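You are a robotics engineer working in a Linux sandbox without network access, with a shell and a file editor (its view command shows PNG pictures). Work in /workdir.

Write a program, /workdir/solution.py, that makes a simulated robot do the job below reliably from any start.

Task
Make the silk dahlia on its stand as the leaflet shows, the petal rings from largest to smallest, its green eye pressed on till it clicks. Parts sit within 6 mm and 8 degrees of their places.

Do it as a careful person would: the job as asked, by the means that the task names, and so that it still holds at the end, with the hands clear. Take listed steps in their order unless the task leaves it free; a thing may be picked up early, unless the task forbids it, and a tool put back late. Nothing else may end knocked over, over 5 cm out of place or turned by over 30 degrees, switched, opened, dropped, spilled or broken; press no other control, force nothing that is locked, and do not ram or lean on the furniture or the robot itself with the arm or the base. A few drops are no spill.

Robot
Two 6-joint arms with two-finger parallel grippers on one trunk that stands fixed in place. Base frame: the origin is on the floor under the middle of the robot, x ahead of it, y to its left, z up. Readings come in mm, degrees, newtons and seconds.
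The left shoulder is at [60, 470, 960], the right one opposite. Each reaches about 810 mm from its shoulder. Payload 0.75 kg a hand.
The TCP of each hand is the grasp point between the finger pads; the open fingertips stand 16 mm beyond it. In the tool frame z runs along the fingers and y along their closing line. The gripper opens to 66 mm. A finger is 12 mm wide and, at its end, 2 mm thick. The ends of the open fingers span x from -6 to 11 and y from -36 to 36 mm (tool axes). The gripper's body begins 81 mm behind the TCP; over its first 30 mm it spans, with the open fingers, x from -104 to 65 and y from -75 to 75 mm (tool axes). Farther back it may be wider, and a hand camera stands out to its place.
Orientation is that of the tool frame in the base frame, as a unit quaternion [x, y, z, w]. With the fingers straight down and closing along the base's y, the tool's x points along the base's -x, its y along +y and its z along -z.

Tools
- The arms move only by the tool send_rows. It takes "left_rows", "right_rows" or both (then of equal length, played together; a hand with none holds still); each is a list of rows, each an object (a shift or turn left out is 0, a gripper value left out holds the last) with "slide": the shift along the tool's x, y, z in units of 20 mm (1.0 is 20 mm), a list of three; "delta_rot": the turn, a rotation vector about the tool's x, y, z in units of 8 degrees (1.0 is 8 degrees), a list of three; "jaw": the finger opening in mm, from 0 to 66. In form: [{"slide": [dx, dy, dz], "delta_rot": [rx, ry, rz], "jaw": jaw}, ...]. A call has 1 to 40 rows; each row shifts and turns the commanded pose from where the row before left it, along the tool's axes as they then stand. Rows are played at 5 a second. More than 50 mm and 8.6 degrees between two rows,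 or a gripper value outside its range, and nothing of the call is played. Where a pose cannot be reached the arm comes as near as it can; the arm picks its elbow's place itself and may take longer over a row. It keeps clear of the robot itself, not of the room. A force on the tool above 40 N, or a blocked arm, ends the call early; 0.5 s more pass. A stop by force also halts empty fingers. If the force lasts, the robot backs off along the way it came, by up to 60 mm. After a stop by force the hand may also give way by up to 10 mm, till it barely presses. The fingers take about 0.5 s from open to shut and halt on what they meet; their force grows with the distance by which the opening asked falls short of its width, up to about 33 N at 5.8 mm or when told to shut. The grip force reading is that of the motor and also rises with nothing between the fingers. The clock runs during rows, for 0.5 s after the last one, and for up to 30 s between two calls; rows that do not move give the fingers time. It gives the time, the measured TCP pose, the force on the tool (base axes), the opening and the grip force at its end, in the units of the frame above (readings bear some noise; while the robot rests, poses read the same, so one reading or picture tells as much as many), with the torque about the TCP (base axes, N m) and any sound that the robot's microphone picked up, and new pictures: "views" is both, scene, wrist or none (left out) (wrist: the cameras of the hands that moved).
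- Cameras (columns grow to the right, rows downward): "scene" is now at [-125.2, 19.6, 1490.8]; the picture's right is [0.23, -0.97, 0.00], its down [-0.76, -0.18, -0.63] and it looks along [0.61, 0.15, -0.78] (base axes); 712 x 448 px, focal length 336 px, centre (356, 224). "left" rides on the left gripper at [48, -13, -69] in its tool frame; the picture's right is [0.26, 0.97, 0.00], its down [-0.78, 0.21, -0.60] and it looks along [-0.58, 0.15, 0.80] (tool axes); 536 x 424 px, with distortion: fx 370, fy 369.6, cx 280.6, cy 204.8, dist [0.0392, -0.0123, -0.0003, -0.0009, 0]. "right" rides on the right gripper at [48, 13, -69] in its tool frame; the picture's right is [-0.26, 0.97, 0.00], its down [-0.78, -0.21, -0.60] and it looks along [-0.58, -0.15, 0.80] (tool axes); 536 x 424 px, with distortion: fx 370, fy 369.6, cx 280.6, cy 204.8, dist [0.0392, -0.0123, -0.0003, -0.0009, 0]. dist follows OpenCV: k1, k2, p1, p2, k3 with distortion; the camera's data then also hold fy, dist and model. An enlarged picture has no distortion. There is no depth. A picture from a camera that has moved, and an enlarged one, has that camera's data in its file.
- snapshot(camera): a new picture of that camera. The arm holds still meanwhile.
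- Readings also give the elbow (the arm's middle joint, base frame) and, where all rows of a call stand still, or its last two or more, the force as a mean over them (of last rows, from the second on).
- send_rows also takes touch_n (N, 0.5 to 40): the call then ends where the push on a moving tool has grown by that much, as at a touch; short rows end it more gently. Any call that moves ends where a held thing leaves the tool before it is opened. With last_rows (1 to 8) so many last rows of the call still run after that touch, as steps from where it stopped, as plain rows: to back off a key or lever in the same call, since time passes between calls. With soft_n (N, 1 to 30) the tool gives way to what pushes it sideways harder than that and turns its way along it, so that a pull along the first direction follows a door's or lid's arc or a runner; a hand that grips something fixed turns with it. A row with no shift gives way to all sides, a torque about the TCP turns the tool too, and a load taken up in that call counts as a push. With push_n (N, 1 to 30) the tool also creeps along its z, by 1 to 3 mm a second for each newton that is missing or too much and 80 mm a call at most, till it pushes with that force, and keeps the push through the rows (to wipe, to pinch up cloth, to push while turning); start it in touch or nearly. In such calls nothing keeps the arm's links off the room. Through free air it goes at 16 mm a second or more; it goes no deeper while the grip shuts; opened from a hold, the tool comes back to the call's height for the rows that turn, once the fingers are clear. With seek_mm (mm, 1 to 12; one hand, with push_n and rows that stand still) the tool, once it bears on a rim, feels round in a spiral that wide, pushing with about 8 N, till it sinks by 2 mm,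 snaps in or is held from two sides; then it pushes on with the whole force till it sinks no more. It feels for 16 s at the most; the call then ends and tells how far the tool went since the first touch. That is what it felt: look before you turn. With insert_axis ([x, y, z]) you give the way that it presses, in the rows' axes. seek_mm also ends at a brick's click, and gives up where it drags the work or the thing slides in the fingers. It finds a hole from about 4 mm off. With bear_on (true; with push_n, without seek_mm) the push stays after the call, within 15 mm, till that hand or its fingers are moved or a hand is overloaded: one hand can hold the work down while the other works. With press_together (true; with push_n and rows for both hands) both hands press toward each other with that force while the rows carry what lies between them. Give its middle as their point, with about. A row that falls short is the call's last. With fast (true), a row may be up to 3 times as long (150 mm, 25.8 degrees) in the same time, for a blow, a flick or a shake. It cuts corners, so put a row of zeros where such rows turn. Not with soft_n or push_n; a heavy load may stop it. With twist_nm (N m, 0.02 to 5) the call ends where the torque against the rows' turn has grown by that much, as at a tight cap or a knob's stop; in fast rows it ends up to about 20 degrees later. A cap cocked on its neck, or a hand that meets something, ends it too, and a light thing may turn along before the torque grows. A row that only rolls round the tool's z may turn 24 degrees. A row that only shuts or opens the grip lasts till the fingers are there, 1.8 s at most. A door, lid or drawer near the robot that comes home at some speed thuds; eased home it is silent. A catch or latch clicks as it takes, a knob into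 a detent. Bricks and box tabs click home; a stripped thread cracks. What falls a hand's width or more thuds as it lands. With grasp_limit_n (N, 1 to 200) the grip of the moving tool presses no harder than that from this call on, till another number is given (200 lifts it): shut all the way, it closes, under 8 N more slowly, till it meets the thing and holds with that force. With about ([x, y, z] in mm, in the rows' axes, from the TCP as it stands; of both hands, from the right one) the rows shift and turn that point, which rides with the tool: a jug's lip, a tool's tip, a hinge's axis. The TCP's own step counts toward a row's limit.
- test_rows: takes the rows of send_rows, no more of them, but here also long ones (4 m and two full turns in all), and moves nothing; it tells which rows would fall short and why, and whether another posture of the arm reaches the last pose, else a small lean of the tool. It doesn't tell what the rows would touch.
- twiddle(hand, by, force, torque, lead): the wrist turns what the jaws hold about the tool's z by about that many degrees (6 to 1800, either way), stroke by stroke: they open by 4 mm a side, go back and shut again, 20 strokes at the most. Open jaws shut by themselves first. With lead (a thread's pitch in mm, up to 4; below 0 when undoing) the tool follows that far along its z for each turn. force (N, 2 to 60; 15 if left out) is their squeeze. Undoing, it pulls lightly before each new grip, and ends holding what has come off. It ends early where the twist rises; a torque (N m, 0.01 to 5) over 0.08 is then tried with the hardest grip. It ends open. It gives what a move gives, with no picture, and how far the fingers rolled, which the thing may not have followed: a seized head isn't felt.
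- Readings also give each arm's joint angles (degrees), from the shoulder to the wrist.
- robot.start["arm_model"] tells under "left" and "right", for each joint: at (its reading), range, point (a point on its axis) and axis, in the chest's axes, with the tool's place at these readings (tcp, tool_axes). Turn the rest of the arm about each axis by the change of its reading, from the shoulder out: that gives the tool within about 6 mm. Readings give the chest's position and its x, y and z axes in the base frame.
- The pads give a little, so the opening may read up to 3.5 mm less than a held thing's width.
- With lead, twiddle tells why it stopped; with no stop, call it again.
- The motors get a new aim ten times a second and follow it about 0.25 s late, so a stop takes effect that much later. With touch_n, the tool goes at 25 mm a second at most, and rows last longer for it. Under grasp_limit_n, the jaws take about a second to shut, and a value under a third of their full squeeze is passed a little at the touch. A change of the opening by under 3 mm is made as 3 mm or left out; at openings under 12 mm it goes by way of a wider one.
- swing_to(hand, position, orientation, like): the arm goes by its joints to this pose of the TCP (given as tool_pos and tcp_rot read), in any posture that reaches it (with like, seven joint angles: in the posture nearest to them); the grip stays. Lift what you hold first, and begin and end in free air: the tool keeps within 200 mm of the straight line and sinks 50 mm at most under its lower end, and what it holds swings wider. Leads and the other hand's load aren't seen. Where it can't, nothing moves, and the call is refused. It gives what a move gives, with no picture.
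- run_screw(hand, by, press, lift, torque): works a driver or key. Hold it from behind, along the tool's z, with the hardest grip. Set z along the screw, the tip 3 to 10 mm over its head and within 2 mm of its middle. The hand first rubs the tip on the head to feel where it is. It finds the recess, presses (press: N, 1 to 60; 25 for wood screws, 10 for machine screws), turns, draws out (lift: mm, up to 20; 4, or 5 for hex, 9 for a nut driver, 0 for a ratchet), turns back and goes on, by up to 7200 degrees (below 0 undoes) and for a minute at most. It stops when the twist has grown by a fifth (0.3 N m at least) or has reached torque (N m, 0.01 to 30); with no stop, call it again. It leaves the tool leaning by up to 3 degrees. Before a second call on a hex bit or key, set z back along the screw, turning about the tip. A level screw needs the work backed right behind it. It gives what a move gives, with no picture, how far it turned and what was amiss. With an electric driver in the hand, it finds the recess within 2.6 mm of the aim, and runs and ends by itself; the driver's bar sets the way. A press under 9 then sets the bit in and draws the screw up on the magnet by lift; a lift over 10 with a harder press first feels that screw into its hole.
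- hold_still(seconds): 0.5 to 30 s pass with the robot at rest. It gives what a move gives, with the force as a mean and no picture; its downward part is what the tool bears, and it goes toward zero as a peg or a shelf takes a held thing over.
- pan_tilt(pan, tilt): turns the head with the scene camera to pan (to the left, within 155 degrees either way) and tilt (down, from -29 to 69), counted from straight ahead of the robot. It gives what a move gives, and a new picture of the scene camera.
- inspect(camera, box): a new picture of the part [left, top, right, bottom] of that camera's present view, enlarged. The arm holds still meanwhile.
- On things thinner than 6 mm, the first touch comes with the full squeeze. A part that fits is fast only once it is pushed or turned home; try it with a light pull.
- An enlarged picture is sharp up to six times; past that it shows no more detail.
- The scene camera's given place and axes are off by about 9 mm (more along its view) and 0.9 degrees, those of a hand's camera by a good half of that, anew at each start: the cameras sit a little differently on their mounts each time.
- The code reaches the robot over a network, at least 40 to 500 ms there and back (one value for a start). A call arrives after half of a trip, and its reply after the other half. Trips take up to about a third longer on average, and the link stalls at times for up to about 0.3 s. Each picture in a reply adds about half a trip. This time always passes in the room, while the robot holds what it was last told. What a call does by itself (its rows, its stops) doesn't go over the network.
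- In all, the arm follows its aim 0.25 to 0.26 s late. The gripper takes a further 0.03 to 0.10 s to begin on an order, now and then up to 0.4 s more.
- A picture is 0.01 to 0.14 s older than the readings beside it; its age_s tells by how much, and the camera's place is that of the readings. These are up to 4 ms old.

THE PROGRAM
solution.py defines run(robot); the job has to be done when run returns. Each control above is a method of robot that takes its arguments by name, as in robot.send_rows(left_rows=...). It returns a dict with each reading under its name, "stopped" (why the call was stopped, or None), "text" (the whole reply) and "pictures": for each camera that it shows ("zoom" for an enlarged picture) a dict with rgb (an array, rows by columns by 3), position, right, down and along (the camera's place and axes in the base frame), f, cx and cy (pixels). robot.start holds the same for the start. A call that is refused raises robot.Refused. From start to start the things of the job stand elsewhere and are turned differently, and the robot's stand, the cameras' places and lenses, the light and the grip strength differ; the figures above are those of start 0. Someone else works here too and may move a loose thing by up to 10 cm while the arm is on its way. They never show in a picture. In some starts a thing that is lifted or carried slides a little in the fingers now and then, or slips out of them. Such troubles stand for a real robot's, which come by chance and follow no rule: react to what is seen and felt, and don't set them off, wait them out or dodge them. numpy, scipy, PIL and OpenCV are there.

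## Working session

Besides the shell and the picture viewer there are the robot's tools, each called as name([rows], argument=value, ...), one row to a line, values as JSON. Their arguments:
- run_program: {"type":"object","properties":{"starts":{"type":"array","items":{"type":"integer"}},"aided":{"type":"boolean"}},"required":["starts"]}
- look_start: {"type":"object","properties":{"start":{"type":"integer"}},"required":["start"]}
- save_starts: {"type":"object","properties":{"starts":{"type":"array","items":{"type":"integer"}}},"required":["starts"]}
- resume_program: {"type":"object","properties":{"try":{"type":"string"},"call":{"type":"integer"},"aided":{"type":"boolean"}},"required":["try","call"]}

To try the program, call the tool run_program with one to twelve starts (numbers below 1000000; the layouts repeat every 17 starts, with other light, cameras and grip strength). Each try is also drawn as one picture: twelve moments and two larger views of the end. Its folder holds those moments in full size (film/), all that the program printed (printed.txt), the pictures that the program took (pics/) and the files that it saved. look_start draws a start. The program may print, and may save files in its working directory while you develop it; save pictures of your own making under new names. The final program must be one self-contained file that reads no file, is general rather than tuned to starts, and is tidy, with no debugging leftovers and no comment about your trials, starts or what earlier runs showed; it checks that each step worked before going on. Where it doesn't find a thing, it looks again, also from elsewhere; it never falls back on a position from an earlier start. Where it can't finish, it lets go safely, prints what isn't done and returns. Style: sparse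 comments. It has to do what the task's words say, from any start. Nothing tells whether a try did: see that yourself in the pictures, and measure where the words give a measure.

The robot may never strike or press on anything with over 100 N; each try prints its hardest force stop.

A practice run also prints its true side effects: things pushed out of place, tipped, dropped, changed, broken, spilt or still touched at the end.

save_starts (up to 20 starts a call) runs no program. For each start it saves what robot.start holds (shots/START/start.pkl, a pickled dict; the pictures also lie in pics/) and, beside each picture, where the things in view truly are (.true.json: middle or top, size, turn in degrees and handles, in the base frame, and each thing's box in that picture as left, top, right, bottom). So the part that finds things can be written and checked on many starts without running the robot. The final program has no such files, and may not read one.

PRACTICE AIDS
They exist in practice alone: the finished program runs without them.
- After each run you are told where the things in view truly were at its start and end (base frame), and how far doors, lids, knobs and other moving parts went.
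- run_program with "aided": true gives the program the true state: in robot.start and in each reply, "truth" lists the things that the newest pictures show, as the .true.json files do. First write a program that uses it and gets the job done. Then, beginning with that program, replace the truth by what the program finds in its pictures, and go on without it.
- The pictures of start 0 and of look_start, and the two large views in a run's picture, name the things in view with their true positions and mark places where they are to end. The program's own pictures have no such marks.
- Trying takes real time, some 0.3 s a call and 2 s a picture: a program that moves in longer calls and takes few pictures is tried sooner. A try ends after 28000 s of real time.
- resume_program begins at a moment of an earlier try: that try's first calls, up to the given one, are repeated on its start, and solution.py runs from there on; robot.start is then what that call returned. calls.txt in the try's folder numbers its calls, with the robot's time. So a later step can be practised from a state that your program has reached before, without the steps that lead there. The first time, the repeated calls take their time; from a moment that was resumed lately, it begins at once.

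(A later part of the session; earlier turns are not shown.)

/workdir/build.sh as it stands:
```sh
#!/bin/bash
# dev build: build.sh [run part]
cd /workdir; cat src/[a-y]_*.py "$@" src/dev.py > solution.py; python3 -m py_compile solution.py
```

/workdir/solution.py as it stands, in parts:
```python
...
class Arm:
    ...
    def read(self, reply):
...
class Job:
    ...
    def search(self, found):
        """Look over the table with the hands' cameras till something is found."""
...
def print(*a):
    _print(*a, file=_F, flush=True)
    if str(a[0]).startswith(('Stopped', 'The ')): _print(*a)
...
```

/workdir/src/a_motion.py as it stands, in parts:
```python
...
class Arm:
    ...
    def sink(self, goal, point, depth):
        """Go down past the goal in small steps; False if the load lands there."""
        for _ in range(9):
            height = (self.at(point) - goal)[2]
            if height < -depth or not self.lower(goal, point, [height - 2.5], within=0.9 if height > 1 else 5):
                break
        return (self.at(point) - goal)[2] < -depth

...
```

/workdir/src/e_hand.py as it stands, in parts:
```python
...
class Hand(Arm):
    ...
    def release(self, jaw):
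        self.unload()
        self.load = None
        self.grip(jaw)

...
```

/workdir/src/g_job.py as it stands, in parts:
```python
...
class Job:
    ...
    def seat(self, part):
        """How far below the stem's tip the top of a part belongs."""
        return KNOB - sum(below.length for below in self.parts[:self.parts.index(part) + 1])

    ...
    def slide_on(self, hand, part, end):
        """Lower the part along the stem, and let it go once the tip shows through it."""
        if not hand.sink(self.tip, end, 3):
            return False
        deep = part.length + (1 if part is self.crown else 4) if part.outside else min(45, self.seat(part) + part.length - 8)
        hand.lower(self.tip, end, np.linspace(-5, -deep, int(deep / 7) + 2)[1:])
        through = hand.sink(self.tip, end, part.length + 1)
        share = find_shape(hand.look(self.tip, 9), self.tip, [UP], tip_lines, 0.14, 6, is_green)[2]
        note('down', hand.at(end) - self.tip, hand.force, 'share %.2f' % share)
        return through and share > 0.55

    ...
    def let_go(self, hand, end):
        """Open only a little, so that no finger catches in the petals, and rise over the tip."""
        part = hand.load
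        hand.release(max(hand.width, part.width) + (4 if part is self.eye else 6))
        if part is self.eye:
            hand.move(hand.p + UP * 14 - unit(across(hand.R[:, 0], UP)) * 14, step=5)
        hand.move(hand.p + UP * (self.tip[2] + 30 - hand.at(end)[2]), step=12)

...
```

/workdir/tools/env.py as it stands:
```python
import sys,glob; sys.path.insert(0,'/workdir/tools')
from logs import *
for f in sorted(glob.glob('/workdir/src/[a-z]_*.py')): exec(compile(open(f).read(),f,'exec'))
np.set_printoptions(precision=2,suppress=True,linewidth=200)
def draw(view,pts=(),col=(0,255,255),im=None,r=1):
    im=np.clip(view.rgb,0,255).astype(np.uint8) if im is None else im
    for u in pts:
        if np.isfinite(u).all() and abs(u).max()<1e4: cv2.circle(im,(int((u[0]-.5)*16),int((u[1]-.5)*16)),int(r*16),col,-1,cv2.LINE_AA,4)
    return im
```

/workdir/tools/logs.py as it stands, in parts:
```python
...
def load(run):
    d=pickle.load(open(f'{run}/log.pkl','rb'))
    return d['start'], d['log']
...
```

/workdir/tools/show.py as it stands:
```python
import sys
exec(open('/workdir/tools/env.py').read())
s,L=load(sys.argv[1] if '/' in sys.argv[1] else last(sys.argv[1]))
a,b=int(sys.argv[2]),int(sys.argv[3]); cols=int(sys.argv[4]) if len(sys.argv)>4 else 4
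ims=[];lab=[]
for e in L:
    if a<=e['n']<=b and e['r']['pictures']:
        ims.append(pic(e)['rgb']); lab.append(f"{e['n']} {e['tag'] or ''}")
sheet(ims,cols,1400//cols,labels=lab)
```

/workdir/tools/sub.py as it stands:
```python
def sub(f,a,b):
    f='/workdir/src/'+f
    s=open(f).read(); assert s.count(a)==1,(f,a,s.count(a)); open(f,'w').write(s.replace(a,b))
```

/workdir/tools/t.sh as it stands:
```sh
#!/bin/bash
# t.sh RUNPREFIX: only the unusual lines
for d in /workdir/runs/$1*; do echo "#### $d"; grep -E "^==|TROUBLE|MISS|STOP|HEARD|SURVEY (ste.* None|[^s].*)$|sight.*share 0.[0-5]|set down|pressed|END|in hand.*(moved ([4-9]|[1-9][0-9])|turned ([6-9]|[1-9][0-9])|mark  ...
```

```bash
cd /workdir && for s in 120 125 128 129; do echo "#### $s"; awk '/^== put_on \[.48 mm/{f=1} f{print}' runs/060_start$s/notes.txt | head -32 | cut -c1-170; done
```

```text
#### 120
== put_on ['48 mm ring']
  [586]    view [ 4.65 -2.98  0.93] tilt 0 26 mark 0.88
  [589]    view [ 4.42 -2.81  0.38] tilt 0 76 mark 0.82
  [599] at [0.04 0.59 0.64] up -0.5 [-2.6  1.2  1.7] tilt 0 lean 39
  [601] in hand [-2.79  0.36 19.22] moved 1.0 turned 0.6 lean 39.3 side -0.5 seen 39.2 -1.3 mark 0.89 47.1
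  [603] in hand [-2.73  0.38 19.12] moved 0.1 turned 0.5 lean 39.3 side -1.0 seen 39.0 -1.4 mark 0.78 47.1
  [605] in hand [-2.88  0.35 19.24] moved 0.2 turned 0.0 lean 39.3 side -1.0 seen 39.3 -1.1 mark 0.99 47.1
  [611] in hand [-2.88  0.35 19.24] moved 0.0 turned 0.0 lean 39.3 side -1.0 seen 39.5 -1.2 mark 0.97 47.1
  [618] down [ -0.32  -0.87 -16.01] [4.1 8.8 0.6] share 0.94
  [622] top 48 mm ring dz -1.6 miss 0.3 share 0.82
== put_on ['stamen crown']
  [630] outline 3 [ 523.31 -435.54  755.93] [ 0. -0.  1.] off 0.12
  [633]    view [-0.24  0.28  1.73] tilt 0 22 mark 0.95
  [636]    view [-0.19  0.78  1.27] tilt 0 77 mark 0.68
  [646] at [-0.34 -0.24  1.46] up -1.4 [-2.9  1.   1.8] tilt 0 lean 36
  [648] in hand [ 2.42  0.02 13.51] moved 0.6 turned 0.3 lean 35.3 side 0.5 seen 35.0 0.5 mark 0.84 28.5
  [650] in hand [ 2.46  0.04 13.44] moved 0.1 turned 0.0 lean 35.3 side 0.5 seen 35.3 0.5 mark 0.67 28.5
  [652] in hand [ 2.51  0.06 13.39] moved 0.1 turned 0.0 lean 35.3 side 0.5 seen 35.2 0.2 mark 0.77 28.5
  [658] in hand [ 2.5   0.05 13.41] moved 0.0 turned 0.0 lean 35.3 side 0.5 seen 35.2 0.3 mark 0.65 28.5
  [666] down [ -0.1   -0.07 -10.89] [1.1 0.4 1.9] share 0.92
  [670] top stamen crown dz -8.3 miss 0.5 share 0.60
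  [675] top stamen crown dz -17.7 miss 4.6 share 0.50
  [680] top stamen crown dz 5.2 miss 4.0 share 0.48
  [685] top stamen crown dz -12.8 miss 1.9 share 0.47
  [687] TROUBLE the stamen crown is not seen in its place
  [702] SURVEY stamen crown None None
  [705]    sight stem's tip [365.74 -25.56 924.26] share 0.00
  [705] TROUBLE the stem's tip is not where it was expected
  [720] SURVEY stamen crown None None
  [723]    sight stem's tip [366.15 -25.4  924.26] share 0.00
  [723] TROUBLE the stem's tip is not where it was expected
  [738] SURVEY stamen crown None None
#### 125
== put_on ['48 mm ring']
  [590]    view [-2.18 -7.51 -2.52] tilt 40 52 mark 0.88
  [593]    view [-1.56 -7.5  -3.26] tilt 16 40 mark 0.98
  [605] at [-0.6   0.05 -0.09] up -0.4 [ 3.4  1.1 -2. ] tilt 40 lean 54
  [607] in hand [-2.1   1.45 20.42] moved 2.1 turned 4.7 lean 57.8 side -4.0 seen 57.8 -4.2 mark 0.91 45.4
  [609] in hand [-2.14  1.43 20.55] moved 0.1 turned 0.0 lean 57.8 side -4.0 seen 57.9 -4.1 mark 0.88 45.4
  [611] in hand [-2.18  1.45 20.54] moved 0.0 turned 0.0 lean 57.8 side -4.0 seen 57.8 -4.3 mark 1.00 45.4
  [617] in hand [-2.15  1.45 20.5 ] moved 0.0 turned 0.0 lean 57.8 side -4.0 seen 57.9 -4.3 mark 1.00 45.4
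  [624] down [ -0.43   0.29 -14.56] [-1.9 -4.8 -0.1] share 0.82
  [628] top 48 mm ring dz 0.5 miss 0.4 share 0.77
== put_on ['stamen crown']
  [636] outline 3 [ 593.05 -387.24  758.29] [0.01 0.   1.  ] off 0.07
  [639]    view [ 0.49 -0.12  1.24] tilt 1 16 mark 0.94
  [642]    view [ 0.77 -0.44  0.96] tilt 0 66 mark 0.72
  [655] at [-0.57 -0.16  0.53] up -0.8 [-4.7  0.4  1.9] tilt 0 lean 33
  [657] in hand [ 3.9   0.12 13.52] moved 1.0 turned 0.6 lean 33.0 side -1.0 seen 32.6 -2.3 mark 0.89 28.1
  [659] in hand [ 3.94  0.13 13.46] moved 0.1 turned 0.5 lean 33.0 side -1.5 seen 33.0 -2.0 mark 0.81 28.1
  [662] in hand [ 3.91  0.12 13.41] moved 0.1 turned 0.0 lean 33.0 side -1.5 seen 32.7 -2.1 mark 0.83 28.1
  [668] in hand [ 3.91  0.14 13.43] moved 0.0 turned 0.0 lean 33.0 side -1.5 seen 33.0 -2.2 mark 0.90 28.1
  [676] down [  0.15  -0.51 -13.03] [1.6 3.7 1.5] share 0.91
  [680] top stamen crown dz -0.8 miss 4.1 share 0.44
  [682]    sight stem's tip [437.79 -32.84 923.9 ] share 0.00
  [685] top stamen crown dz -3.9 miss 4.4 share 0.48
  [690] top stamen crown dz -15.0 miss 1.5 share 0.43
  [692]    sight stem's tip [437.37 -35.   923.9 ] share 0.00
  [695] top stamen crown dz 6.4 miss 5.0 share 0.49
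  [697] TROUBLE the stamen crown is not seen in its place
  [712] SURVEY stamen crown None None
  [714] top stamen crown dz -3.1 miss 5.5 share 0.44
  [716]    sight stem's tip [437.5  -35.24 923.9 ] share 0.00
  [719] top stamen crown dz -18.0 miss 0.2 share 0.48
  [724] top stamen crown dz -5.2 miss 0.5 share 0.46
#### 128
== put_on ['48 mm ring']
  [631]    view [-4.49 -1.95 -1.94] tilt 1 15 mark 0.98
  [634]    view [-4.29 -1.9  -1.4 ] tilt 0 59 mark 0.98
  [644] at [ 0.56  0.14 -0.42] up 0.7 [-3.8  0.3  1.8] tilt 0 lean 36
  [646] in hand [-1.69 -0.21 22.07] moved 0.9 turned 0.3 lean 36.3 side 0.5 seen 35.8 0.6 mark 0.91 45.1
  [648] in hand [-1.64 -0.2  21.99] moved 0.1 turned 0.0 lean 36.3 side 0.5 seen 36.0 0.7 mark 0.91 45.1
  [650] in hand [-1.6  -0.19 21.92] moved 0.1 turned 0.0 lean 36.3 side 0.5 seen 36.2 0.5 mark 0.91 45.1
  [656] in hand [-1.62 -0.2  21.95] moved 0.0 turned 0.0 lean 36.3 side 0.5 seen 36.7 0.8 mark 0.98 45.1
  [663] down [  0.2   -0.32 -16.8 ] [2.  1.4 1. ] share 0.94
  [667] top 48 mm ring dz 1.1 miss 0.1 share 0.75
== put_on ['stamen crown']
  [675] outline 3 [ 407.88 -310.84  750.23] [ 0.64 -0.42 -0.65] off 2.81
  [675] TROUBLE the stamen crown is not where it was seen
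  [692] SURVEY stamen crown [ 391.56 -347.26  757.  ] [ 410.14 -301.29  757.  ]
  [700] outline 3 [ 408.1  -303.51  755.86] [-0.01  0.    1.  ] off 0.13
  [703]    view [-0.    0.15  0.18] tilt 1 13 mark 0.89
  [706]    view [-0.17  0.27  0.49] tilt 1 70 mark 0.95
  [715] at [ 0.73 -0.38 -0.04] up 0.5 [-3.5 -1.9  1.9] tilt 0 lean 36
  [717] in hand [ 2.42 -0.17 15.12] moved 0.5 turned 0.0 lean 37.0 side 0.0 seen 37.5 -0.3 mark 0.89 28.0
  [719] in hand [ 2.52 -0.13 14.95] moved 0.2 turned 0.0 lean 37.0 side 0.0 seen 37.2 -0.0 mark 0.76 28.0
  [721] in hand [ 2.37 -0.11 14.97] moved 0.1 turned 0.5 lean 37.0 side 0.5 seen 36.1 1.1 mark 0.85 27.6
  [727] in hand [ 2.42 -0.12 14.9 ] moved 0.1 turned 0.5 lean 37.0 side 0.0 seen 37.5 -0.6 mark 0.95 27.6
  [740] down [  0.91   0.84 -10.47] [1.3 1.2 1.3] share 0.95
  [744] top stamen crown dz -15.0 miss 4.7 share 0.38
  [749] top stamen crown dz -13.8 miss 0.0 share 0.37
  [751]    sight stem's tip [456.76 -11.96 918.79] share 0.57
  [754] top stamen crown dz 14.1 miss 3.1 share 0.41
  [759] top stamen crown dz -13.8 miss 0.0 share 0.41
  [761]    sight stem's tip [456.36 -13.78 928.15] share 0.42
  [761] TROUBLE the stamen crown is not seen in its place
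  [778] SURVEY stamen crown None None
  [780] top stamen crown dz 11.0 miss 3.9 share 0.40
#### 129
== put_on ['48 mm ring']
  [683]    view [0. 0. 0.] tilt 0 0 mark 0.00
  [686]    view [0. 0. 0.] tilt 0 0 mark 0.00
  [689]    view [ 3.38 -0.66 -2.72] tilt 35 50 mark 0.87
  [692]    view [ 3.38 -0.66 -2.72] tilt 0 0 mark 0.00
  [695]    view [ 4.09 -0.68 -3.04] tilt 32 50 mark 0.86
  [706] at [1.23 0.   0.25] up 0.6 [-2.6 -1.2  1.8] tilt 50 lean 39
  [708] in hand [-3.04 -0.11 21.29] moved 0.7 turned 0.2 lean 39.3 side 0.5 seen 39.4 0.6 mark 0.82 46.2
  [710] in hand [-3.02 -0.12 21.24] moved 0.1 turned 0.0 lean 39.3 side 0.5 seen 39.2 0.8 mark 0.83 46.2
  [712] in hand [-3.07 -0.12 21.21] moved 0.1 turned 0.0 lean 39.3 side 0.5 seen 39.4 0.4 mark 0.95 46.2
  [718] in hand [-3.06 -0.12 21.21] moved 0.0 turned 0.0 lean 39.3 side 0.5 seen 39.5 0.4 mark 0.96 46.2
  [734] down [ -0.37   0.22 -10.31] [2.9 4.  1.3] share 0.90
  [738] top 48 mm ring dz 1.9 miss 0.0 share 0.79
== put_on ['stamen crown']
  [746] outline 3 [ 458.43 -308.29  757.46] [0.   0.01 1.  ] off 0.12
  [749]    view [0.01 0.49 1.5 ] tilt 0 19 mark 0.86
  [752]    view [-0.31  1.31  1.35] tilt 0 75 mark 0.66
  [762] at [-0.03  0.49  0.92] up -0.7 [-3.9 -2.2  2.3] tilt 0 lean 39
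  [764] in hand [ 3.64  0.04 15.34] moved 0.8 turned 0.2 lean 39.3 side -0.5 seen 39.3 -0.2 mark 0.83 28.4
  [766] in hand [ 3.67  0.05 15.29] moved 0.1 turned 0.0 lean 39.3 side -0.5 seen 39.2 -0.3 mark 0.80 28.4
  [769] in hand [ 3.64  0.05 15.26] moved 0.0 turned 0.0 lean 39.3 side -0.5 seen 39.2 -0.4 mark 0.86 28.4
  [775] in hand [ 3.63  0.05 15.27] moved 0.0 turned 0.0 lean 39.3 side -0.5 seen 39.3 -0.4 mark 0.96 28.4
  [784] down [  0.25   0.74 -13.11] [ 0.8 -0.2  2.1] share 0.84
  [787] HEARD thud
  [788] top stamen crown dz 7.0 miss 3.5 share 0.51
  [794] top stamen crown dz -14.2 miss 0.7 share 0.43
  [799] top stamen crown dz -0.5 miss 4.3 share 0.49
  [804] top stamen crown dz -14.2 miss 0.7 share 0.48
  [806] TROUBLE the stamen crown is not seen in its place
  [825] top stamen crown dz -14.9 miss 0.2 share 0.50
  [830] top stamen crown dz -9.6 miss 3.9 share 0.52
  [835] top stamen crown dz -14.8 miss 0.3 share 0.45
```

```bash
cd /workdir && ls runs/051_start121 runs/060_start120; cat tools/tr.py; python3 tools/tr.py runs/060_start120 660 672 "petal ring" 48 2>&1 | cut -c1-200;  python3 tools/tr.py runs/060_start120 660 672 "stamen crown" 2>&1 | cut -c1-200; for s in 119 126 127 130; do grep -A14 "put_on \['stamen" runs/060_start$s/notes.txt | grep -E "down|top st| at "; done; for d in runs/049* runs/050* runs/051*; do grep -A16 "put_on \['stamen" $d/notes.txt | grep -E "down" | head -1; done
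```

```text
runs/051_start121:
calls.txt
film
film.png
log.pkl
notes.txt
pics
printed.txt
solution.py

runs/060_start120:
calls.txt
film
film.png
log.pkl
notes.txt
pics
printed.txt
solution.py
# tr.py RUN from to name [hand]: truth of a thing with the hand's readings
import sys; sys.path.insert(0,'/workdir/tools')
from logs import *
s,L=load(sys.argv[1]); a,b=int(sys.argv[2]),int(sys.argv[3]); name=sys.argv[4]; size=int(sys.argv[5]) if len(sys.argv)>5 else None
for e in L[a-1:b]:
    r=e['r']; h='left' if 'left_rows' in e['args'] else 'right'
    T=[(t['centre'],t.get('tilt')) for t in r.get('truth',[]) if name in t['name'] and (size is None or t['size'][0]==size)]
    if e['call']=='send_rows': print(e['n'],h[0],r[h+'_tool_pos'],'w',r[h+'_gripper_width'],r[h+'_grasp_force'],r[h+'_contact_force'],r.get('heard') or '',*[str(t).replace('.0','') for t in T])
    else: print(e['n'],e['call'],*[str(t).replace('.0','') for t in T])
660 r [408.7, -32.4, 952.6] w 28.5 8.6 [0.9, 1.0, 1.2]  ([400, -24, 907], 1)
661 r [408.3, -32.6, 948.6] w 28.5 8.5 [4.1, 1.8, -0.1]  ([400, -24, 907], 1)
662 r [408.5, -32.2, 947.6] w 28.5 8.6 [2.6, 1.6, 1.7]  ([400, -24, 907], 1)
663 r [408.8, -32.2, 946.4] w 28.5 8.1 [2.7, 1.7, 2.0]  ([400, -24, 907], 1)
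664 r [409.0, -32.0, 944.4] w 28.5 8.5 [1.1, -0.2, 2.3]  ([400, -24, 907], 1)
665 r [408.8, -32.4, 939.3] w 28.5 8.1 [1.1, 0.4, 1.9]  ([400, -24, 907], 1)
666 inspect ([400, -24, 907], 1)
667 r [407.7, -31.8, 936.6] w 36.4 0.1 [1.2, 1.1, 3.7]  ([400, -23, 907], 1)
668 r [406.7, -33.5, 983.0] w 36.3 0.0 [-2.6, -2.6, -2.1]  ([399, -24, 954], 1)
669 r [447.0, -58.0, 990.3] w 60.3 0.3 [-2.5, -1.0, 1.2]  ([380, -21, 919], 37)
670 inspect ([380, -21, 919], 37)
671 r [411.6, -33.0, 969.7] w 60.3 0.2 [0.6, 0.8, -2.0]  ([380, -21, 919], 37)
672 inspect ([380, -21, 919], 37)
660 r [408.7, -32.4, 952.6] w 28.5 8.6 [0.9, 1.0, 1.2]  ([401, -24, 933], 0)
661 r [408.3, -32.6, 948.6] w 28.5 8.5 [4.1, 1.8, -0.1]  ([400, -24, 929], 0)
662 r [408.5, -32.2, 947.6] w 28.5 8.6 [2.6, 1.6, 1.7]  ([400, -24, 928], 0)
663 r [408.8, -32.2, 946.4] w 28.5 8.1 [2.7, 1.7, 2.0]  ([400, -24, 927], 0)
664 r [409.0, -32.0, 944.4] w 28.5 8.5 [1.1, -0.2, 2.3]  ([401, -23, 925], 0)
665 r [408.8, -32.4, 939.3] w 28.5 8.1 [1.1, 0.4, 1.9]  ([400, -24, 920], 0)
666 inspect ([400, -24, 920], 0)
667 r [407.7, -31.8, 936.6] w 36.4 0.1 [1.2, 1.1, 3.7]  ([400, -23, 911], 1)
668 r [406.7, -33.5, 983.0] w 36.3 0.0 [-2.6, -2.6, -2.1]  ([400, -24, 958], 1)
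669 r [447.0, -58.0, 990.3] w 60.3 0.3 [-2.5, -1.0, 1.2]  ([377, -20, 922], 37)
670 inspect ([377, -20, 922], 37)
671 r [411.6, -33.0, 969.7] w 60.3 0.2 [0.6, 0.8, -2.0]  ([377, -20, 922], 37)
672 inspect ([377, -20, 922], 37)
  [764] at [-2.14 -0.9   2.45] up -3.2 [-2.   0.1  0.8] tilt 39 lean 39
  [773] at [ 0.13 -0.29 -0.54] up 0.5 [-1.8 -1.1  0.7] tilt 39 lean 39
  [799] down [ -0.35  -0.52 -11.5 ] [-0.1  0.9  1.6] share 0.89
  [803] top stamen crown dz 1.0 miss 0.5 share 0.77
  [629] at [-0.84  0.36  1.15] up -1.4 [-3.5 -3.7  1.1] tilt 0 lean 36
  [649] down [  0.51  -0.08 -10.01] [1.2 1.2 1.6] share 0.92
  [653] top stamen crown dz 1.1 miss 0.3 share 0.82
  [674] at [-0.99  0.08  2.34] up -2.4 [-5.5 -1.8  1.6] tilt 0 lean 6
  [658] at [-0.96 -0.62  0.61] up -1.1 [ 8.   2.2 -2.5] tilt 40 lean 48
  [681] down [  0.1    0.26 -10.47] [0.9 0.2 1.4] share 0.84
  [685] top stamen crown dz 1.2 miss 0.2 share 0.79
  [668] at [-0.42  0.93  1.02] up -1.0 [-0.5 -1.7  1.4] tilt 0 lean 42
  [696] down [  0.27   0.25 -11.  ] [2.8 4.4 0.7] share 0.91
  [700] top stamen crown dz 1.7 miss 0.2 share 0.78
  [720] at [-3.16 -1.02  3.52] up -4.7 [-5.5 -0.9  2.6] tilt 0 lean 42
  [771] down [  0.71   0.2  -10.79] [2.3 1.  1.4] share 0.91
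  [722] down [ -0.51  -0.44 -13.72] [3.1 2.1 0.6] share 0.93
  [688] down [  0.36  -1.03 -13.85] [1.  0.7 0.4] share 0.94
  [718] down [ -1.17  -0.4  -13.82] [1.3 2.  2. ] share 0.94
  [692] down [  0.12   0.25 -10.83] [5.  4.4 0.3] share 0.93
  [669] down [ -0.44  -0.29 -12.78] [0.6 1.3 1.8] share 0.84
  [702] down [ -0.06   0.42 -10.72] [1.  1.2 2.3] share 0.94
  [674] down [  0.02   0.02 -11.12] [3.2 1.2 0.5] share 0.96
  [747] set down stamen crown [ 525.5 -474.5  747.5] tilt 25
  [691] down [ -0.54   0.77 -11.26] [0.5 2.  1.9] share 0.95
  [744] down [  1.65   0.24 -11.92] [2.6 2.  1.4] share 0.93
  [650] down [  0.32   0.23 -11.06] [0.4 5.5 1.2] share 0.94
  [705] down [ -0.36   0.29 -12.53] [1.2 0.5 2.2] share 0.93
  [684] down [ -0.3    0.34 -13.58] [1.2 1.2 2.6] share 0.94
  [692] down [  0.     0.08 -12.4 ] [-0.7 -1.6  0.6] share 0.93
  [652] down [  0.46   0.46 -14.83] [1. 1. 2.] share 0.85
  [660] down [ -0.98   0.29 -14.36] [3.3 1.8 1.3] share 0.94
```

```bash
cd /workdir && python3 tools/show.py runs/060_start120 657 671 3
```

```text
(no output)
```

```bash
cd /workdir && diff runs/051_start121/solution.py solution.py | grep -n -i -E "crown|deep =" | cut -c1-220; python3 - <<'E'
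import sys; sys.path.insert(0,'tools')
from logs import *
import re
np.set_printoptions(precision=1,suppress=True)
for d in sorted(glob.glob('runs/049*')+glob.glob('runs/05[01]*')+glob.glob('runs/060*')):
    txt=open(d+'/notes.txt').read()
    out=[]
    s,L=load(d)
    for name,size in (('62 mm ring',62),('48 mm ring',48),('stamen crown',None)):
        m=re.search(r"== put_on \['%s'\](.*?)\[(\d+)\] down ([^\n]*)"%name,txt,re.S)
        if not m: continue
        n=int(m.group(2)); lean=re.findall(r"lean (-?[\d.]+) side",m.group(1))[-1]
        inh=re.findall(r"in hand \[([^\]]*)\]",m.group(1))[-1]
        def z(e,nm,sz): 
            T=[t['centre'][2] for t in e['r'].get('truth',[]) if nm in t['name'] and (sz is None or t['size'][0]==sz)]
            return T[0] if T else -1
        nm='stamen' if size is None else 'petal ring'
        h='left' if 'left_rows' in L[n]['args'] else 'right'
        if size is None: out.append((lean,inh,[z(e,nm,size) for e in L[n-1:n+3]],[z(e,'petal ring',48) for e in L[n-1:n+3]],L[n][ 'r'].get(h+'_gripper_width'), L[n-2]['r'].get(h+'_tool_pos',[0,0,0])[2], L[n]['r'].get(h+'_tool_pos',[0,0,0])[2]))
    print(d[5:],*out)
E
```

```text
71:<             Part("stamen crown", "yellow", 30, 9, face=8.55, rim=5, outside=-4),
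73:>             Part("stamen crown", "yellow", 30, 9, face=8.55, rim=5, outside=-1),
120:<         for _ in range(4 * (part is self.crown)):
122:>         for _ in range(4 * (part is self.crown and part.place[2] < STAND_TOP)):
131:<         deep = part.length + 4 if part.outside else min(45, self.seat(part) + part.length - 8)
133:>         deep = part.length + (1 if part is self.crown else 4) if part.outside else min(45, self.seat(part) + part.length - 8)
049_start102 ('39.6', ' 0.75  0.09 17.62', [918.0, 911.0, 911.0, 911.0], [907.0, 907.0, 907.0, 907.0], 35.6, 926.1, 925.6)
049_start103 ('38.4', ' 1.57  0.14 18.31', [916.0, 912.0, 911.0, 911.0], [907.0, 908.0, 907.0, 907.0], 35.5, 939.5, 936.9)
049_start104 ('40.2', ' 2.19 -0.21 17.1 ', [917.0, 911.0, 911.0, 911.0], [907.0, 907.0, 907.0, 907.0], 35.7, 931.4, 930.6)
049_start105 ('27.5', ' 3.13  0.02 18.48', [915.0, 911.0, 911.0, 911.0], [907.0, 907.0, 907.0, 907.0], 35.6, 931.9, 931.8)
049_start106 ('39.3', ' 0.74  0.32 16.64', [916.0, 911.0, 911.0, 911.0], [907.0, 907.0, 907.0, 907.0], 35.8, 928.9, 928.2)
049_start107 ('32.8', ' 0.51  0.03 19.12', [918.0, 911.0, 911.0, 911.0], [907.0, 907.0, 907.0, 907.0], 35.6, 946.3, 941.8)
049_start109 ('39.1', ' 0.27  0.43 18.01', [916.0, 911.0, 911.0, 911.0], [907.0, 907.0, 907.0, 907.0], 35.7, 930.6, 929.4)
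049_start112 ('38.7', ' 2.58 -0.11 19.05', [919.0, 911.0, 911.0, 911.0], [907.0, 907.0, 907.0, 907.0], 35.6, 936.1, 934.0)
050_start108 ('35.9', ' 1.08 -0.11 18.12', [918.0, 911.0, 911.0, 911.0], [907.0, 907.0, 907.0, 907.0], 35.9, 931.2, 930.9)
050_start110
050_start111 ('29.2', ' 1.42  0.22 17.61', [915.0, 911.0, 911.0, 911.0], [907.0, 907.0, 907.0, 907.0], 35.9, 934.2, 933.8)
050_start113 ('41.7', ' 1.73 -0.08 18.42', [918.0, 911.0, 911.0, 911.0], [907.0, 907.0, 907.0, 907.0], 35.7, 938.1, 935.7)
050_start114 ('38.7', ' 0.63 -0.24 21.36', [919.0, 911.0, 911.0, 911.0], [907.0, 907.0, 907.0, 907.0], 35.6, 938.5, 938.3)
050_start115 ('36.3', ' 3.97 -0.27 20.58', [920.0, 911.0, 911.0, 911.0], [907.0, 907.0, 907.0, 907.0], 35.6, 935.4, 936.2)
050_start116
050_start117 ('39.2', ' 1.39  0.1  16.87', [917.0, 911.0, 911.0, 911.0], [907.0, 907.0, 907.0, 907.0], 35.7, 930.7, 929.8)
051_start110
051_start118
051_start119
051_start120
051_start121 ('39.7', ' 0.68 -0.15 17.27', [916.0, 911.0, 911.0, 911.0], [907.0, 907.0, 907.0, 907.0], 35.9, 932.4, 931.8)
051_start122 ('38.6', ' 2.97 -0.17 19.91', [917.0, 911.0, 911.0, 911.0], [907.0, 907.0, 907.0, 907.0], 35.5, 936.1, 936.5)
051_start123 ('39.0', ' 0.54  0.01 19.11', [915.0, 911.0, 911.0, 911.0], [907.0, 907.0, 907.0, 907.0], 35.7, 930.4, 929.1)
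051_start124 ('33.1', ' 1.15  0.13 18.52', [916.0, 911.0, 911.0, 911.0], [907.0, 907.0, 907.0, 907.0], 35.6, 942.5, 942.4)
060_start119 ('41.0', ' 2.96 -0.21 17.31', [918.0, 911.0, 911.0, 911.0], [907.0, 907.0, 907.0, 907.0], 35.5, 934.8, 932.6)
060_start120 ('35.3', ' 2.5   0.05 13.41', [920.0, 911.0, 958.0, 922.0], [907.0, 907.0, 954.0, 919.0], 36.4, 939.3, 936.6)
060_start125 ('33.0', ' 3.91  0.14 13.43', [916.0, 913.0, 956.0, 966.0], [907.0, 908.0, 952.0, 962.0], 35.3, 930.4, 930.0)
060_start126 ('36.0', ' 3.85 -0.43 14.87', [919.0, 911.0, 911.0, 911.0], [907.0, 907.0, 907.0, 907.0], 35.6, 928.8, 928.4)
060_start127 ('48.5', ' 3.01 -0.02 16.15', [920.0, 911.0, 911.0, 911.0], [907.0, 907.0, 907.0, 907.0], 35.6, 934.8, 934.3)
060_start128 ('37.0', ' 2.42 -0.12 14.9 ', [920.0, 911.0, 952.0, 924.0], [907.0, 907.0, 948.0, 917.0], 35.7, 937.7, 935.1)
060_start129 ('39.3', ' 3.63  0.05 15.27', [916.0, 912.0, 951.0, 747.0], [907.0, 908.0, 947.0, 923.0], 35.2, 930.0, 929.9)
060_start130 ('42.4', ' 3.74  0.04 15.69', [919.0, 911.0, 911.0, 911.0], [907.0, 907.0, 907.0, 907.0], 35.6, 934.1, 933.2)
```

View /tmp/m.png

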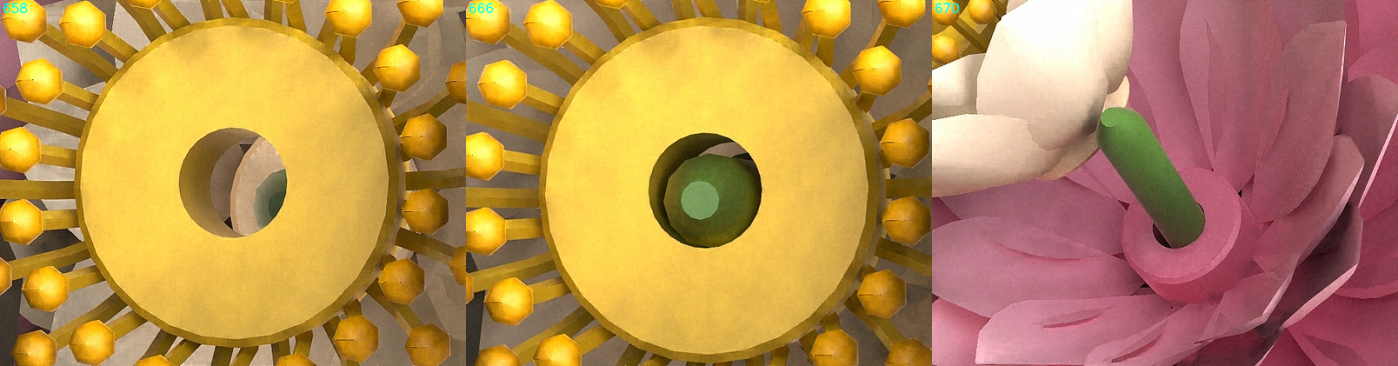

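```bash
cd /workdir && python3 - <<'E'
import sys; sys.path.insert(0,'tools')
from sub import sub
sub('g_job.py',"""        deep = part.length + (1 if part is self.crown else 4) if part.outside else min(45, self.seat(part) + part.length - 8)
""","""        least = part.length + (-2 if part is self.crown else 1)
        deep = least if part.outside else min(45, self.seat(part) + part.length - 8)
""")
sub('g_job.py',"through = hand.sink(self.tip, end, part.length + 1)","through = hand.sink(self.tip, end, least)")
sub('g_job.py',"hand.release(max(hand.width, part.width) + (4 if part is self.eye else 6))","hand.release(max(hand.width, part.width) + {self.eye: 4, self.crown: 3}.get(part, 6))")
E
./build.sh; tools/t.sh 060 120 | awk '/^####/{s=0} /stamen crown.\]/{s=1} !s{print}' | head -120
```

```text
#### /workdir/runs/060_start119
== calibrate ['right']
  [66] TROUBLE the calyx did not serve to calibrate the right arm
== align []
  [133]    sight stand's hole [475.31 -66.33 775.08] share 0.55
== put_on ['82 mm ring']
  [549] TROUBLE the 82 mm ring has to be taken anew
  [551] set down 82 mm ring [450.5   50.5  744.53] tilt 0
  [580] NOTE stand moved [-32.09   0.13   0.  ] [ 0.19 -0.13  0.  ]
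== put_on ['eye']
  [856] pressed [ -1.06   0.56 -12.07] [ 2.7  3.2 12.7]
END calls 870 cpu 92
#### /workdir/runs/060_start120
#### /workdir/runs/060_start125
#### /workdir/runs/060_start126
== align []
  [102]    sight stand's hole [415.01  56.11 777.9 ] share 0.57
== put_on ['62 mm ring']
  [541] in hand [-4.16 -1.53 29.8 ] moved 6.7 turned 4.6 lean 42.5 side 3.0 seen 43.3 3.7 mark 1.00 58.6
== put_on ['48 mm ring']
  [585] in hand [ 0.32 -0.08 25.41] moved 5.4 turned 6.3 lean 45.0 side -1.5 seen 45.6 -1.6 mark 0.98 45.3
== put_on ['eye']
  [700] TROUBLE the eye is not in the fingers
  [718] NOTE stand moved [-24.98  -4.26   0.  ] [ 0.09 -0.62  0.  ]
  [741] TROUBLE a place is out of the right hand's reach
  [746] set down eye [ 525.5  -449.5   748.28] tilt 10
  [770] NOTE stand moved [-24.96  -4.15   0.  ] [-0.05 -0.26  0.  ]
  [815] pressed [  0.3    0.05 -10.87] [-0.8 -0.1 11.5]
END calls 829 cpu 89
#### /workdir/runs/060_start127
== put_on ['eye']
  [744] pressed [ -0.76  -0.44 -11.52] [-1.9 -2.2  9.8]
END calls 758 cpu 71
#### /workdir/runs/060_start128
== put_on ['110 mm ring']
  [397] TROUBLE the grip on the 110 mm ring is poor
#### /workdir/runs/060_start129
== set_stem []
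  [161] MISS
  [186] MISS
  [214] MISS
== put_on ['62 mm ring']
  [655] in hand [ 1.93  1.62 26.06] moved 5.4 turned 3.0 lean 38.4 side -4.5 seen 37.9 -5.7 mark 1.00 58.1
#### /workdir/runs/060_start130
== put_on ['48 mm ring']
  [615] in hand [ 1.74 -0.26 25.31] moved 5.7 turned 0.6 lean 45.8 side -0.5 seen 46.3 -0.3 mark 0.93 45.5
== put_on ['eye']
  [762] pressed [ -0.04   0.23 -11.25] [-3.1 -1.4 10.2]
END calls 776 cpu 72
```

run_program(starts=[131,132,133,134,135,136,137,138], aided=true)

```text
start 131: the program ran to its end; ended at 1278 s after 804 calls; force stops 0; side effects: none; picture: runs/061_start131/film.png
truly, at the start (base frame, mm): flower stand middle [487.0, 68.0, 760.0], turned -36.0 degrees; dahlia stem middle [552.0, -358.0, 837.0], turned -90.0 degrees; dahlia leaf collar middle [488.0, -148.0, 751.0], turned 107.0 degrees; dahlia leaf collar middle [578.0, -180.0, 757.0], turned 85.0 degrees; dahlia calyx middle [711.0, -326.0, 746.0], turned 99.0 degrees; petal ring middle [584.0, 381.0, 754.0], turned -26.0 degrees; petal ring middle [334.0, 172.0, 758.0], turned -12.0 degrees; petal ring middle [384.0, 416.0, 759.0], turned -46.0 degrees; petal ring middle [550.0, 214.0, 761.0], turned -90.0 degrees; petal ring middle [393.0, -197.0, 762.0], turned 75.0 degrees; petal ring middle [387.0, -375.0, 760.0], turned -161.0 degrees; stamen crown middle [558.0, -399.0, 755.0], turned 32.0 degrees; flower eye middle [502.0, -339.0, 755.0], turned -42.0 degrees; dahlia parts board middle [465.0, 290.0, 747.0], turned -90.0 degrees; dahlia trimmings board middle [465.0, -280.0, 757.0], turned -90.0 degrees
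truly, at the end (base frame, mm): flower stand middle [487.0, 68.0, 760.0], turned -36.0 degrees; dahlia leaf collar middle [487.0, 66.0, 811.0], turned 92.0 degrees; dahlia leaf collar middle [488.0, 66.0, 829.0], turned 92.0 degrees; petal ring middle [488.0, 65.0, 856.0], turned 87.0 degrees; petal ring middle [487.0, 65.0, 869.0], turned -75.0 degrees; petal ring middle [487.0, 65.0, 881.0], turned 94.0 degrees; petal ring middle [487.0, 64.0, 891.0], turned 37.0 degrees; petal ring middle [487.0, 64.0, 900.0], turned -154.0 degrees; petal ring middle [487.0, 64.0, 907.0], turned 60.0 degrees; stamen crown middle [487.0, 64.0, 911.0], turned -38.0 degrees; flower eye middle [488.0, 64.0, 921.0], turned 108.0 degrees; dahlia parts board middle [465.0, 290.0, 747.0], turned -90.0 degrees; dahlia trimmings board middle [465.0, -280.0, 757.0], turned -90.0 degrees

start 132: the program ran to its end; ended at 1098 s after 761 calls; force stops 0; side effects: none; picture: runs/061_start132/film.png
truly, at the start (base frame, mm): flower stand middle [378.0, 20.0, 760.0], turned -20.0 degrees; dahlia stem middle [502.0, -308.0, 837.0], turned -90.0 degrees; dahlia leaf collar middle [463.0, -190.0, 757.0], turned -90.0 degrees; dahlia leaf collar middle [579.0, -160.0, 751.0], turned 91.0 degrees; dahlia calyx middle [255.0, -353.0, 749.0], turned -8.0 degrees; petal ring middle [530.0, 422.0, 754.0], turned 68.0 degrees; petal ring middle [381.0, 241.0, 758.0], turned -79.0 degrees; petal ring middle [364.0, 373.0, 760.0], turned 115.0 degrees; petal ring middle [516.0, 252.0, 761.0], turned -79.0 degrees; petal ring middle [295.0, -112.0, 762.0], turned 135.0 degrees; petal ring middle [296.0, -227.0, 760.0], turned 45.0 degrees; stamen crown middle [536.0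, -264.0, 755.0], turned 96.0 degrees; flower eye middle [310.0, -297.0, 755.0], turned 57.0 degrees; dahlia parts board middle [419.0, 311.0, 747.0], turned -79.0 degrees; dahlia trimmings board middle [415.0, -230.0, 757.0], turned -90.0 degrees; dahlia leaflet middle [739.0, 70.0, 873.0], turned -85.0 degrees
truly, at the end (base frame, mm): flower stand middle [378.0, 19.0, 760.0], turned -20.0 degrees; dahlia leaf collar middle [379.0, 19.0, 811.0], turned -61.0 degrees; dahlia leaf collar middle [380.0, 19.0, 829.0], turned 124.0 degrees; petal ring middle [380.0, 18.0, 856.0], turned 2.0 degrees; petal ring middle [380.0, 18.0, 869.0], turned 170.0 degrees; petal ring middle [380.0, 18.0, 881.0], turned -11.0 degrees; petal ring middle [380.0, 18.0, 891.0], turned -127.0 degrees; petal ring middle [381.0, 17.0, 900.0], turned 142.0 degrees; petal ring middle [381.0, 18.0, 907.0], turned -54.0 degrees; stamen crown middle [380.0, 17.0, 911.0], turned 154.0 degrees; flower eye middle [381.0, 17.0, 921.0], turned -49.0 degrees; dahlia parts board middle [418.0, 311.0, 747.0], turned -80.0 degrees

start 133: the program ran to its end; ended at 1381 s after 802 calls; force stops 0; side effects: none; picture: runs/061_start133/film.png
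truly, at the start (base frame, mm): flower stand middle [392.0, 74.0, 760.0], turned 16.0 degrees; dahlia stem middle [552.0, -258.0, 837.0], turned -90.0 degrees; dahlia leaf collar middle [327.0, -309.0, 749.0], turned -4.0 degrees; dahlia leaf collar middle [593.0, -151.0, 757.0], turned 114.0 degrees; dahlia calyx middle [497.0, -93.0, 754.0], turned -120.0 degrees; petal ring middle [598.0, 510.0, 754.0], turned -91.0 degrees; petal ring middle [384.0, 259.0, 754.0], turned -108.0 degrees; petal ring middle [335.0, 464.0, 760.0], turned -133.0 degrees; petal ring middle [581.0, 309.0, 761.0], turned 169.0 degrees; petal ring middle [303.0, -124.0, 756.0], turned 54.0 degrees; petal ring middle [360.0, -225.0, 760.0], turned -90.0 degrees; stamen crown middle [459.0, -305.0, 752.0], turned -174.0 degrees; flower eye middle [600.0, -277.0, 755.0], turned 94.0 degrees; dahlia parts board middle [474.0, 396.0, 747.0], turned -86.0 degrees; dahlia trimmings board middle [465.0, -180.0, 757.0], turned -90.0 degrees; dahlia leaflet middle [773.0, 88.0, 873.0], turned -89.0 degrees
truly, at the end (base frame, mm): flower stand middle [392.0, 74.0, 760.0], turned 16.0 degrees; dahlia leaf collar middle [392.0, 72.0, 829.0], turned 155.0 degrees; dahlia leaf collar middle [392.0, 73.0, 811.0], turned 164.0 degrees; petal ring middle [393.0, 72.0, 856.0], turned -98.0 degrees; petal ring middle [393.0, 72.0, 869.0], turned 38.0 degrees; petal ring middle [393.0, 71.0, 881.0], turned 104.0 degrees; petal ring middle [393.0, 71.0, 891.0], turned 158.0 degrees; petal ring middle [393.0, 72.0, 900.0], turned -85.0 degrees; petal ring middle [394.0, 71.0, 907.0], turned 95.0 degrees; stamen crown middle [394.0, 71.0, 911.0], turned 4.0 degrees; flower eye middle [394.0, 71.0,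 921.0], turned 65.0 degrees; dahlia parts board middle [474.0, 396.0, 747.0], turned -86.0 degrees

start 134: the program ran to its end; ended at 1146 s after 745 calls; force stops 0; side effects: none; picture: runs/061_start134/film.png
truly, at the start (base frame, mm): flower stand middle [380.0, 71.0, 760.0], turned 163.0 degrees; dahlia stem middle [562.0, -280.0, 837.0], turned -89.0 degrees; dahlia leaf collar middle [522.0, -162.0, 757.0], turned -89.0 degrees; dahlia leaf collar middle [589.0, -161.0, 757.0], turned -89.0 degrees; dahlia calyx middle [438.0, -98.0, 754.0], turned 44.0 degrees; petal ring middle [510.0, 406.0, 754.0], turned -5.0 degrees; petal ring middle [346.0, 308.0, 758.0], turned -96.0 degrees; petal ring middle [307.0, 465.0, 760.0], turned 43.0 degrees; petal ring middle [517.0, 268.0, 758.0], turned -109.0 degrees; petal ring middle [355.0, -89.0, 762.0], turned 89.0 degrees; petal ring middle [384.0, -310.0, 760.0], turned 25.0 degrees; stamen crown middle [487.0, -278.0, 755.0], turned 152.0 degrees; flower eye middle [388.0, -243.0, 755.0], turned -38.0 degrees; dahlia trimmings board middle [474.0, -203.0, 757.0], turned -89.0 degrees; dahlia parts board middle [443.0, 397.0, 747.0], turned -90.0 degrees
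truly, at the end (base frame, mm): flower stand middle [380.0, 71.0, 760.0], turned 163.0 degrees; dahlia leaf collar middle [381.0, 72.0, 811.0], turned -42.0 degrees; dahlia leaf collar middle [381.0, 72.0, 829.0], turned -36.0 degrees; dahlia calyx middle [381.0, 73.0, 844.0], turned -5.0 degrees; petal ring middle [381.0, 73.0, 856.0], turned 88.0 degrees; petal ring middle [381.0, 73.0, 869.0], turned -45.0 degrees; petal ring middle [382.0, 73.0, 881.0], turned 62.0 degrees; petal ring middle [381.0, 74.0, 891.0], turned 66.0 degrees; petal ring middle [382.0, 74.0, 900.0], turned 9.0 degrees; petal ring middle [381.0, 74.0, 907.0], turned -118.0 degrees; stamen crown middle [381.0, 74.0, 911.0], turned -62.0 degrees; flower eye middle [382.0, 74.0, 921.0], turned 178.0 degrees; dahlia parts board middle [443.0, 397.0, 747.0], turned -90.0 degrees

start 135: the program ran to its end; ended at 1482 s after 751 calls; force stops 0; side effects: none; picture: runs/061_start135/film.png
truly, at the start (base frame, mm): flower stand middle [483.0, -13.0, 760.0], turned -55.0 degrees; dahlia stem middle [552.0, -308.0, 837.0], turned -90.0 degrees; dahlia leaf collar middle [513.0, -190.0, 757.0], turned -90.0 degrees; dahlia leaf collar middle [596.0, -194.0, 757.0], turned -74.0 degrees; dahlia calyx middle [445.0, -150.0, 754.0], turned -90.0 degrees; petal ring middle [517.0, 416.0, 754.0], turned -6.0 degrees; petal ring middle [339.0, 277.0, 758.0], turned 142.0 degrees; petal ring middle [350.0, 424.0, 760.0], turned -20.0 degrees; petal ring middle [531.0, 216.0, 761.0], turned -93.0 degrees; petal ring middle [324.0, -200.0, 762.0], turned -97.0 degrees; petal ring middle [372.0, -347.0, 760.0], turned 133.0 degrees; stamen crown middle [585.0, -360.0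, 750.0], turned 158.0 degrees; flower eye middle [447.0, -336.0, 755.0], turned -54.0 degrees; dahlia trimmings board middle [465.0, -230.0, 757.0], turned -90.0 degrees; dahlia parts board middle [472.0, 336.0, 747.0], turned -96.0 degrees
truly, at the end (base frame, mm): flower stand middle [483.0, -13.0, 760.0], turned -55.0 degrees; dahlia leaf collar middle [482.0, -13.0, 811.0], turned -22.0 degrees; dahlia leaf collar middle [482.0, -13.0, 829.0], turned -17.0 degrees; dahlia calyx middle [481.0, -13.0, 844.0], turned -149.0 degrees; petal ring middle [481.0, -13.0, 856.0], turned 72.0 degrees; petal ring middle [481.0, -13.0, 869.0], turned -44.0 degrees; petal ring middle [480.0, -12.0, 881.0], turned 129.0 degrees; petal ring middle [480.0, -12.0, 891.0], turned -6.0 degrees; petal ring middle [480.0, -12.0, 900.0], turned 116.0 degrees; petal ring middle [480.0, -12.0, 907.0], turned -49.0 degrees; stamen crown middle [480.0, -12.0, 911.0], turned -146.0 degrees; flower eye middle [480.0, -12.0, 921.0], turned 107.0 degrees; dahlia parts board middle [473.0, 336.0, 747.0], turned -96.0 degrees

start 136: the program ran to its end; ended at 1286 s after 822 calls; force stops 0; side effects: none; picture: runs/061_start136/film.png
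truly, at the start (base frame, mm): flower stand middle [484.0, -75.0, 760.0], turned 155.0 degrees; dahlia stem middle [652.0, -358.0, 837.0], turned -90.0 degrees; dahlia leaf collar middle [613.0, -240.0, 757.0], turned -90.0 degrees; dahlia leaf collar middle [710.0, -249.0, 757.0], turned 178.0 degrees; dahlia calyx middle [520.0, -244.0, 754.0], turned -176.0 degrees; petal ring middle [635.0, 403.0, 751.0], turned 94.0 degrees; petal ring middle [502.0, 157.0, 757.0], turned 125.0 degrees; petal ring middle [457.0, 392.0, 760.0], turned 159.0 degrees; petal ring middle [661.0, 166.0, 761.0], turned 29.0 degrees; petal ring middle [436.0, -332.0, 762.0], turned -140.0 degrees; petal ring middle [714.0, -317.0, 760.0], turned 15.0 degrees; stamen crown middle [552.0, -406.0, 752.0], turned 108.0 degrees; flower eye middle [502.0, -316.0, 755.0], turned -178.0 degrees; dahlia parts board middle [567.0, 278.0, 747.0], turned -93.0 degrees; dahlia trimmings board middle [565.0, -280.0, 757.0], turned -90.0 degrees
truly, at the end (base frame, mm): flower stand middle [484.0, -75.0, 760.0], turned 155.0 degrees; dahlia leaf collar middle [483.0, -76.0, 829.0], turned -38.0 degrees; dahlia leaf collar middle [483.0, -76.0, 811.0], turned 141.0 degrees; petal ring middle [483.0, -76.0, 856.0], turned -8.0 degrees; petal ring middle [482.0, -77.0, 869.0], turned -171.0 degrees; petal ring middle [482.0, -77.0, 881.0], turned -52.0 degrees; petal ring middle [482.0, -77.0, 891.0], turned 30.0 degrees; petal ring middle [482.0, -77.0, 900.0], turned -4.0 degrees; petal ring middle [481.0, -77.0, 907.0], turned 103.0 degrees; stamen crown middle [481.0, -77.0, 911.0], turned 177.0 degrees; flower eye middle [481.0, -77.0, 921.0], turned 23.0 degrees

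start 137: the program ran to its end; ended at 1361 s after 785 calls; force stops 0; side effects: none; picture: runs/061_start137/film.png
truly, at the start (base frame, mm): flower stand middle [397.0, -22.0, 760.0], turned 150.0 degrees; dahlia stem middle [570.0, -413.0, 837.0], turned -90.0 degrees; dahlia leaf collar middle [532.0, -295.0, 757.0], turned -90.0 degrees; dahlia leaf collar middle [599.0, -295.0, 757.0], turned -90.0 degrees; dahlia calyx middle [464.0, -254.0, 754.0], turned -90.0 degrees; petal ring middle [564.0, 324.0, 754.0], turned -108.0 degrees; petal ring middle [366.0, 146.0, 758.0], turned -164.0 degrees; petal ring middle [299.0, 351.0, 757.0], turned -160.0 degrees; petal ring middle [561.0, 175.0, 761.0], turned -135.0 degrees; petal ring middle [349.0, -265.0, 762.0], turned 27.0 degrees; petal ring middle [418.0, -447.0, 760.0], turned 105.0 degrees; stamen crown middle [523.0, -434.0, 755.0], turned 156.0 degrees; flower eye middle [593.0, -478.0, 747.0], turned -56.0 degrees; dahlia trimmings board middle [483.0, -334.0, 757.0], turned -90.0 degrees; dahlia parts board middle [452.0, 232.0, 747.0], turned -93.0 degrees
truly, at the end (base frame, mm): flower stand middle [397.0, -22.0, 760.0], turned 150.0 degrees; dahlia leaf collar middle [397.0, -23.0, 829.0], turned 61.0 degrees; dahlia leaf collar middle [397.0, -23.0, 811.0], turned -119.0 degrees; petal ring middle [397.0, -23.0, 856.0], turned -130.0 degrees; petal ring middle [396.0, -24.0, 869.0], turned -123.0 degrees; petal ring middle [396.0, -24.0, 881.0], turned 26.0 degrees; petal ring middle [396.0, -24.0, 891.0], turned -169.0 degrees; petal ring middle [396.0, -24.0, 900.0], turned 141.0 degrees; petal ring middle [396.0, -24.0, 907.0], turned -91.0 degrees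; stamen crown middle [396.0, -25.0, 911.0], turned 43.0 degrees; flower eye middle [396.0, -25.0, 921.0], turned 97.0 degrees; dahlia trimmings board middle [483.0, -335.0, 757.0], turned -90.0 degrees

start 138: the program ran to its end; ended at 1370 s after 738 calls; force stops 0; side effects: none; picture: runs/061_start138/film.png
truly, at the start (base frame, mm): flower stand middle [486.0, 19.0, 760.0], turned 12.0 degrees; dahlia stem middle [557.0, -357.0, 837.0], turned -85.0 degrees; dahlia leaf collar middle [531.0, -148.0, 751.0], turned -73.0 degrees; dahlia leaf collar middle [600.0, -186.0, 757.0], turned -76.0 degrees; dahlia calyx middle [531.0, -261.0, 754.0], turned -49.0 degrees; petal ring middle [546.0, 415.0, 754.0], turned 118.0 degrees; petal ring middle [350.0, 174.0, 756.0], turned -91.0 degrees; petal ring middle [315.0, 353.0, 758.0], turned -79.0 degrees; petal ring middle [541.0, 198.0, 761.0], turned -84.0 degrees; petal ring middle [321.0, -212.0, 762.0], turned -65.0 degrees; petal ring middle [379.0, -329.0, 760.0], turned -65.0 degrees; stamen crown middle [391.0, -391.0, 755.0], turned 117.0 degrees; flower eye middle [536.0, -320.0, 755.0], turned 82.0 degrees; dahlia trimmings board middle [464.0, -286.0, 757.0], turned -85.0 degrees; dahlia parts board middle [471.0, 299.0, 747.0], turned -91.0 degrees
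truly, at the end (base frame, mm): flower stand middle [486.0, 19.0, 760.0], turned 12.0 degrees; dahlia leaf collar middle [485.0, 20.0, 829.0], turned -23.0 degrees; dahlia leaf collar middle [484.0, 20.0, 811.0], turned -19.0 degrees; petal ring middle [484.0, 21.0, 856.0], turned -117.0 degrees; petal ring middle [484.0, 21.0, 869.0], turned -86.0 degrees; petal ring middle [484.0, 22.0, 881.0], turned 130.0 degrees; petal ring middle [483.0, 22.0, 891.0], turned 29.0 degrees; petal ring middle [483.0, 22.0, 900.0], turned 106.0 degrees; petal ring middle [483.0, 22.0, 907.0], turned 123.0 degrees; stamen crown middle [483.0, 22.0, 911.0], turned -69.0 degrees; flower eye middle [483.0, 22.0, 921.0], turned -176.0 degrees; dahlia parts board middle [471.0, 299.0, 747.0], turned -91.0 degrees; dahlia trimmings board middle [464.0, -287.0, 757.0], turned -85.0 degrees
```

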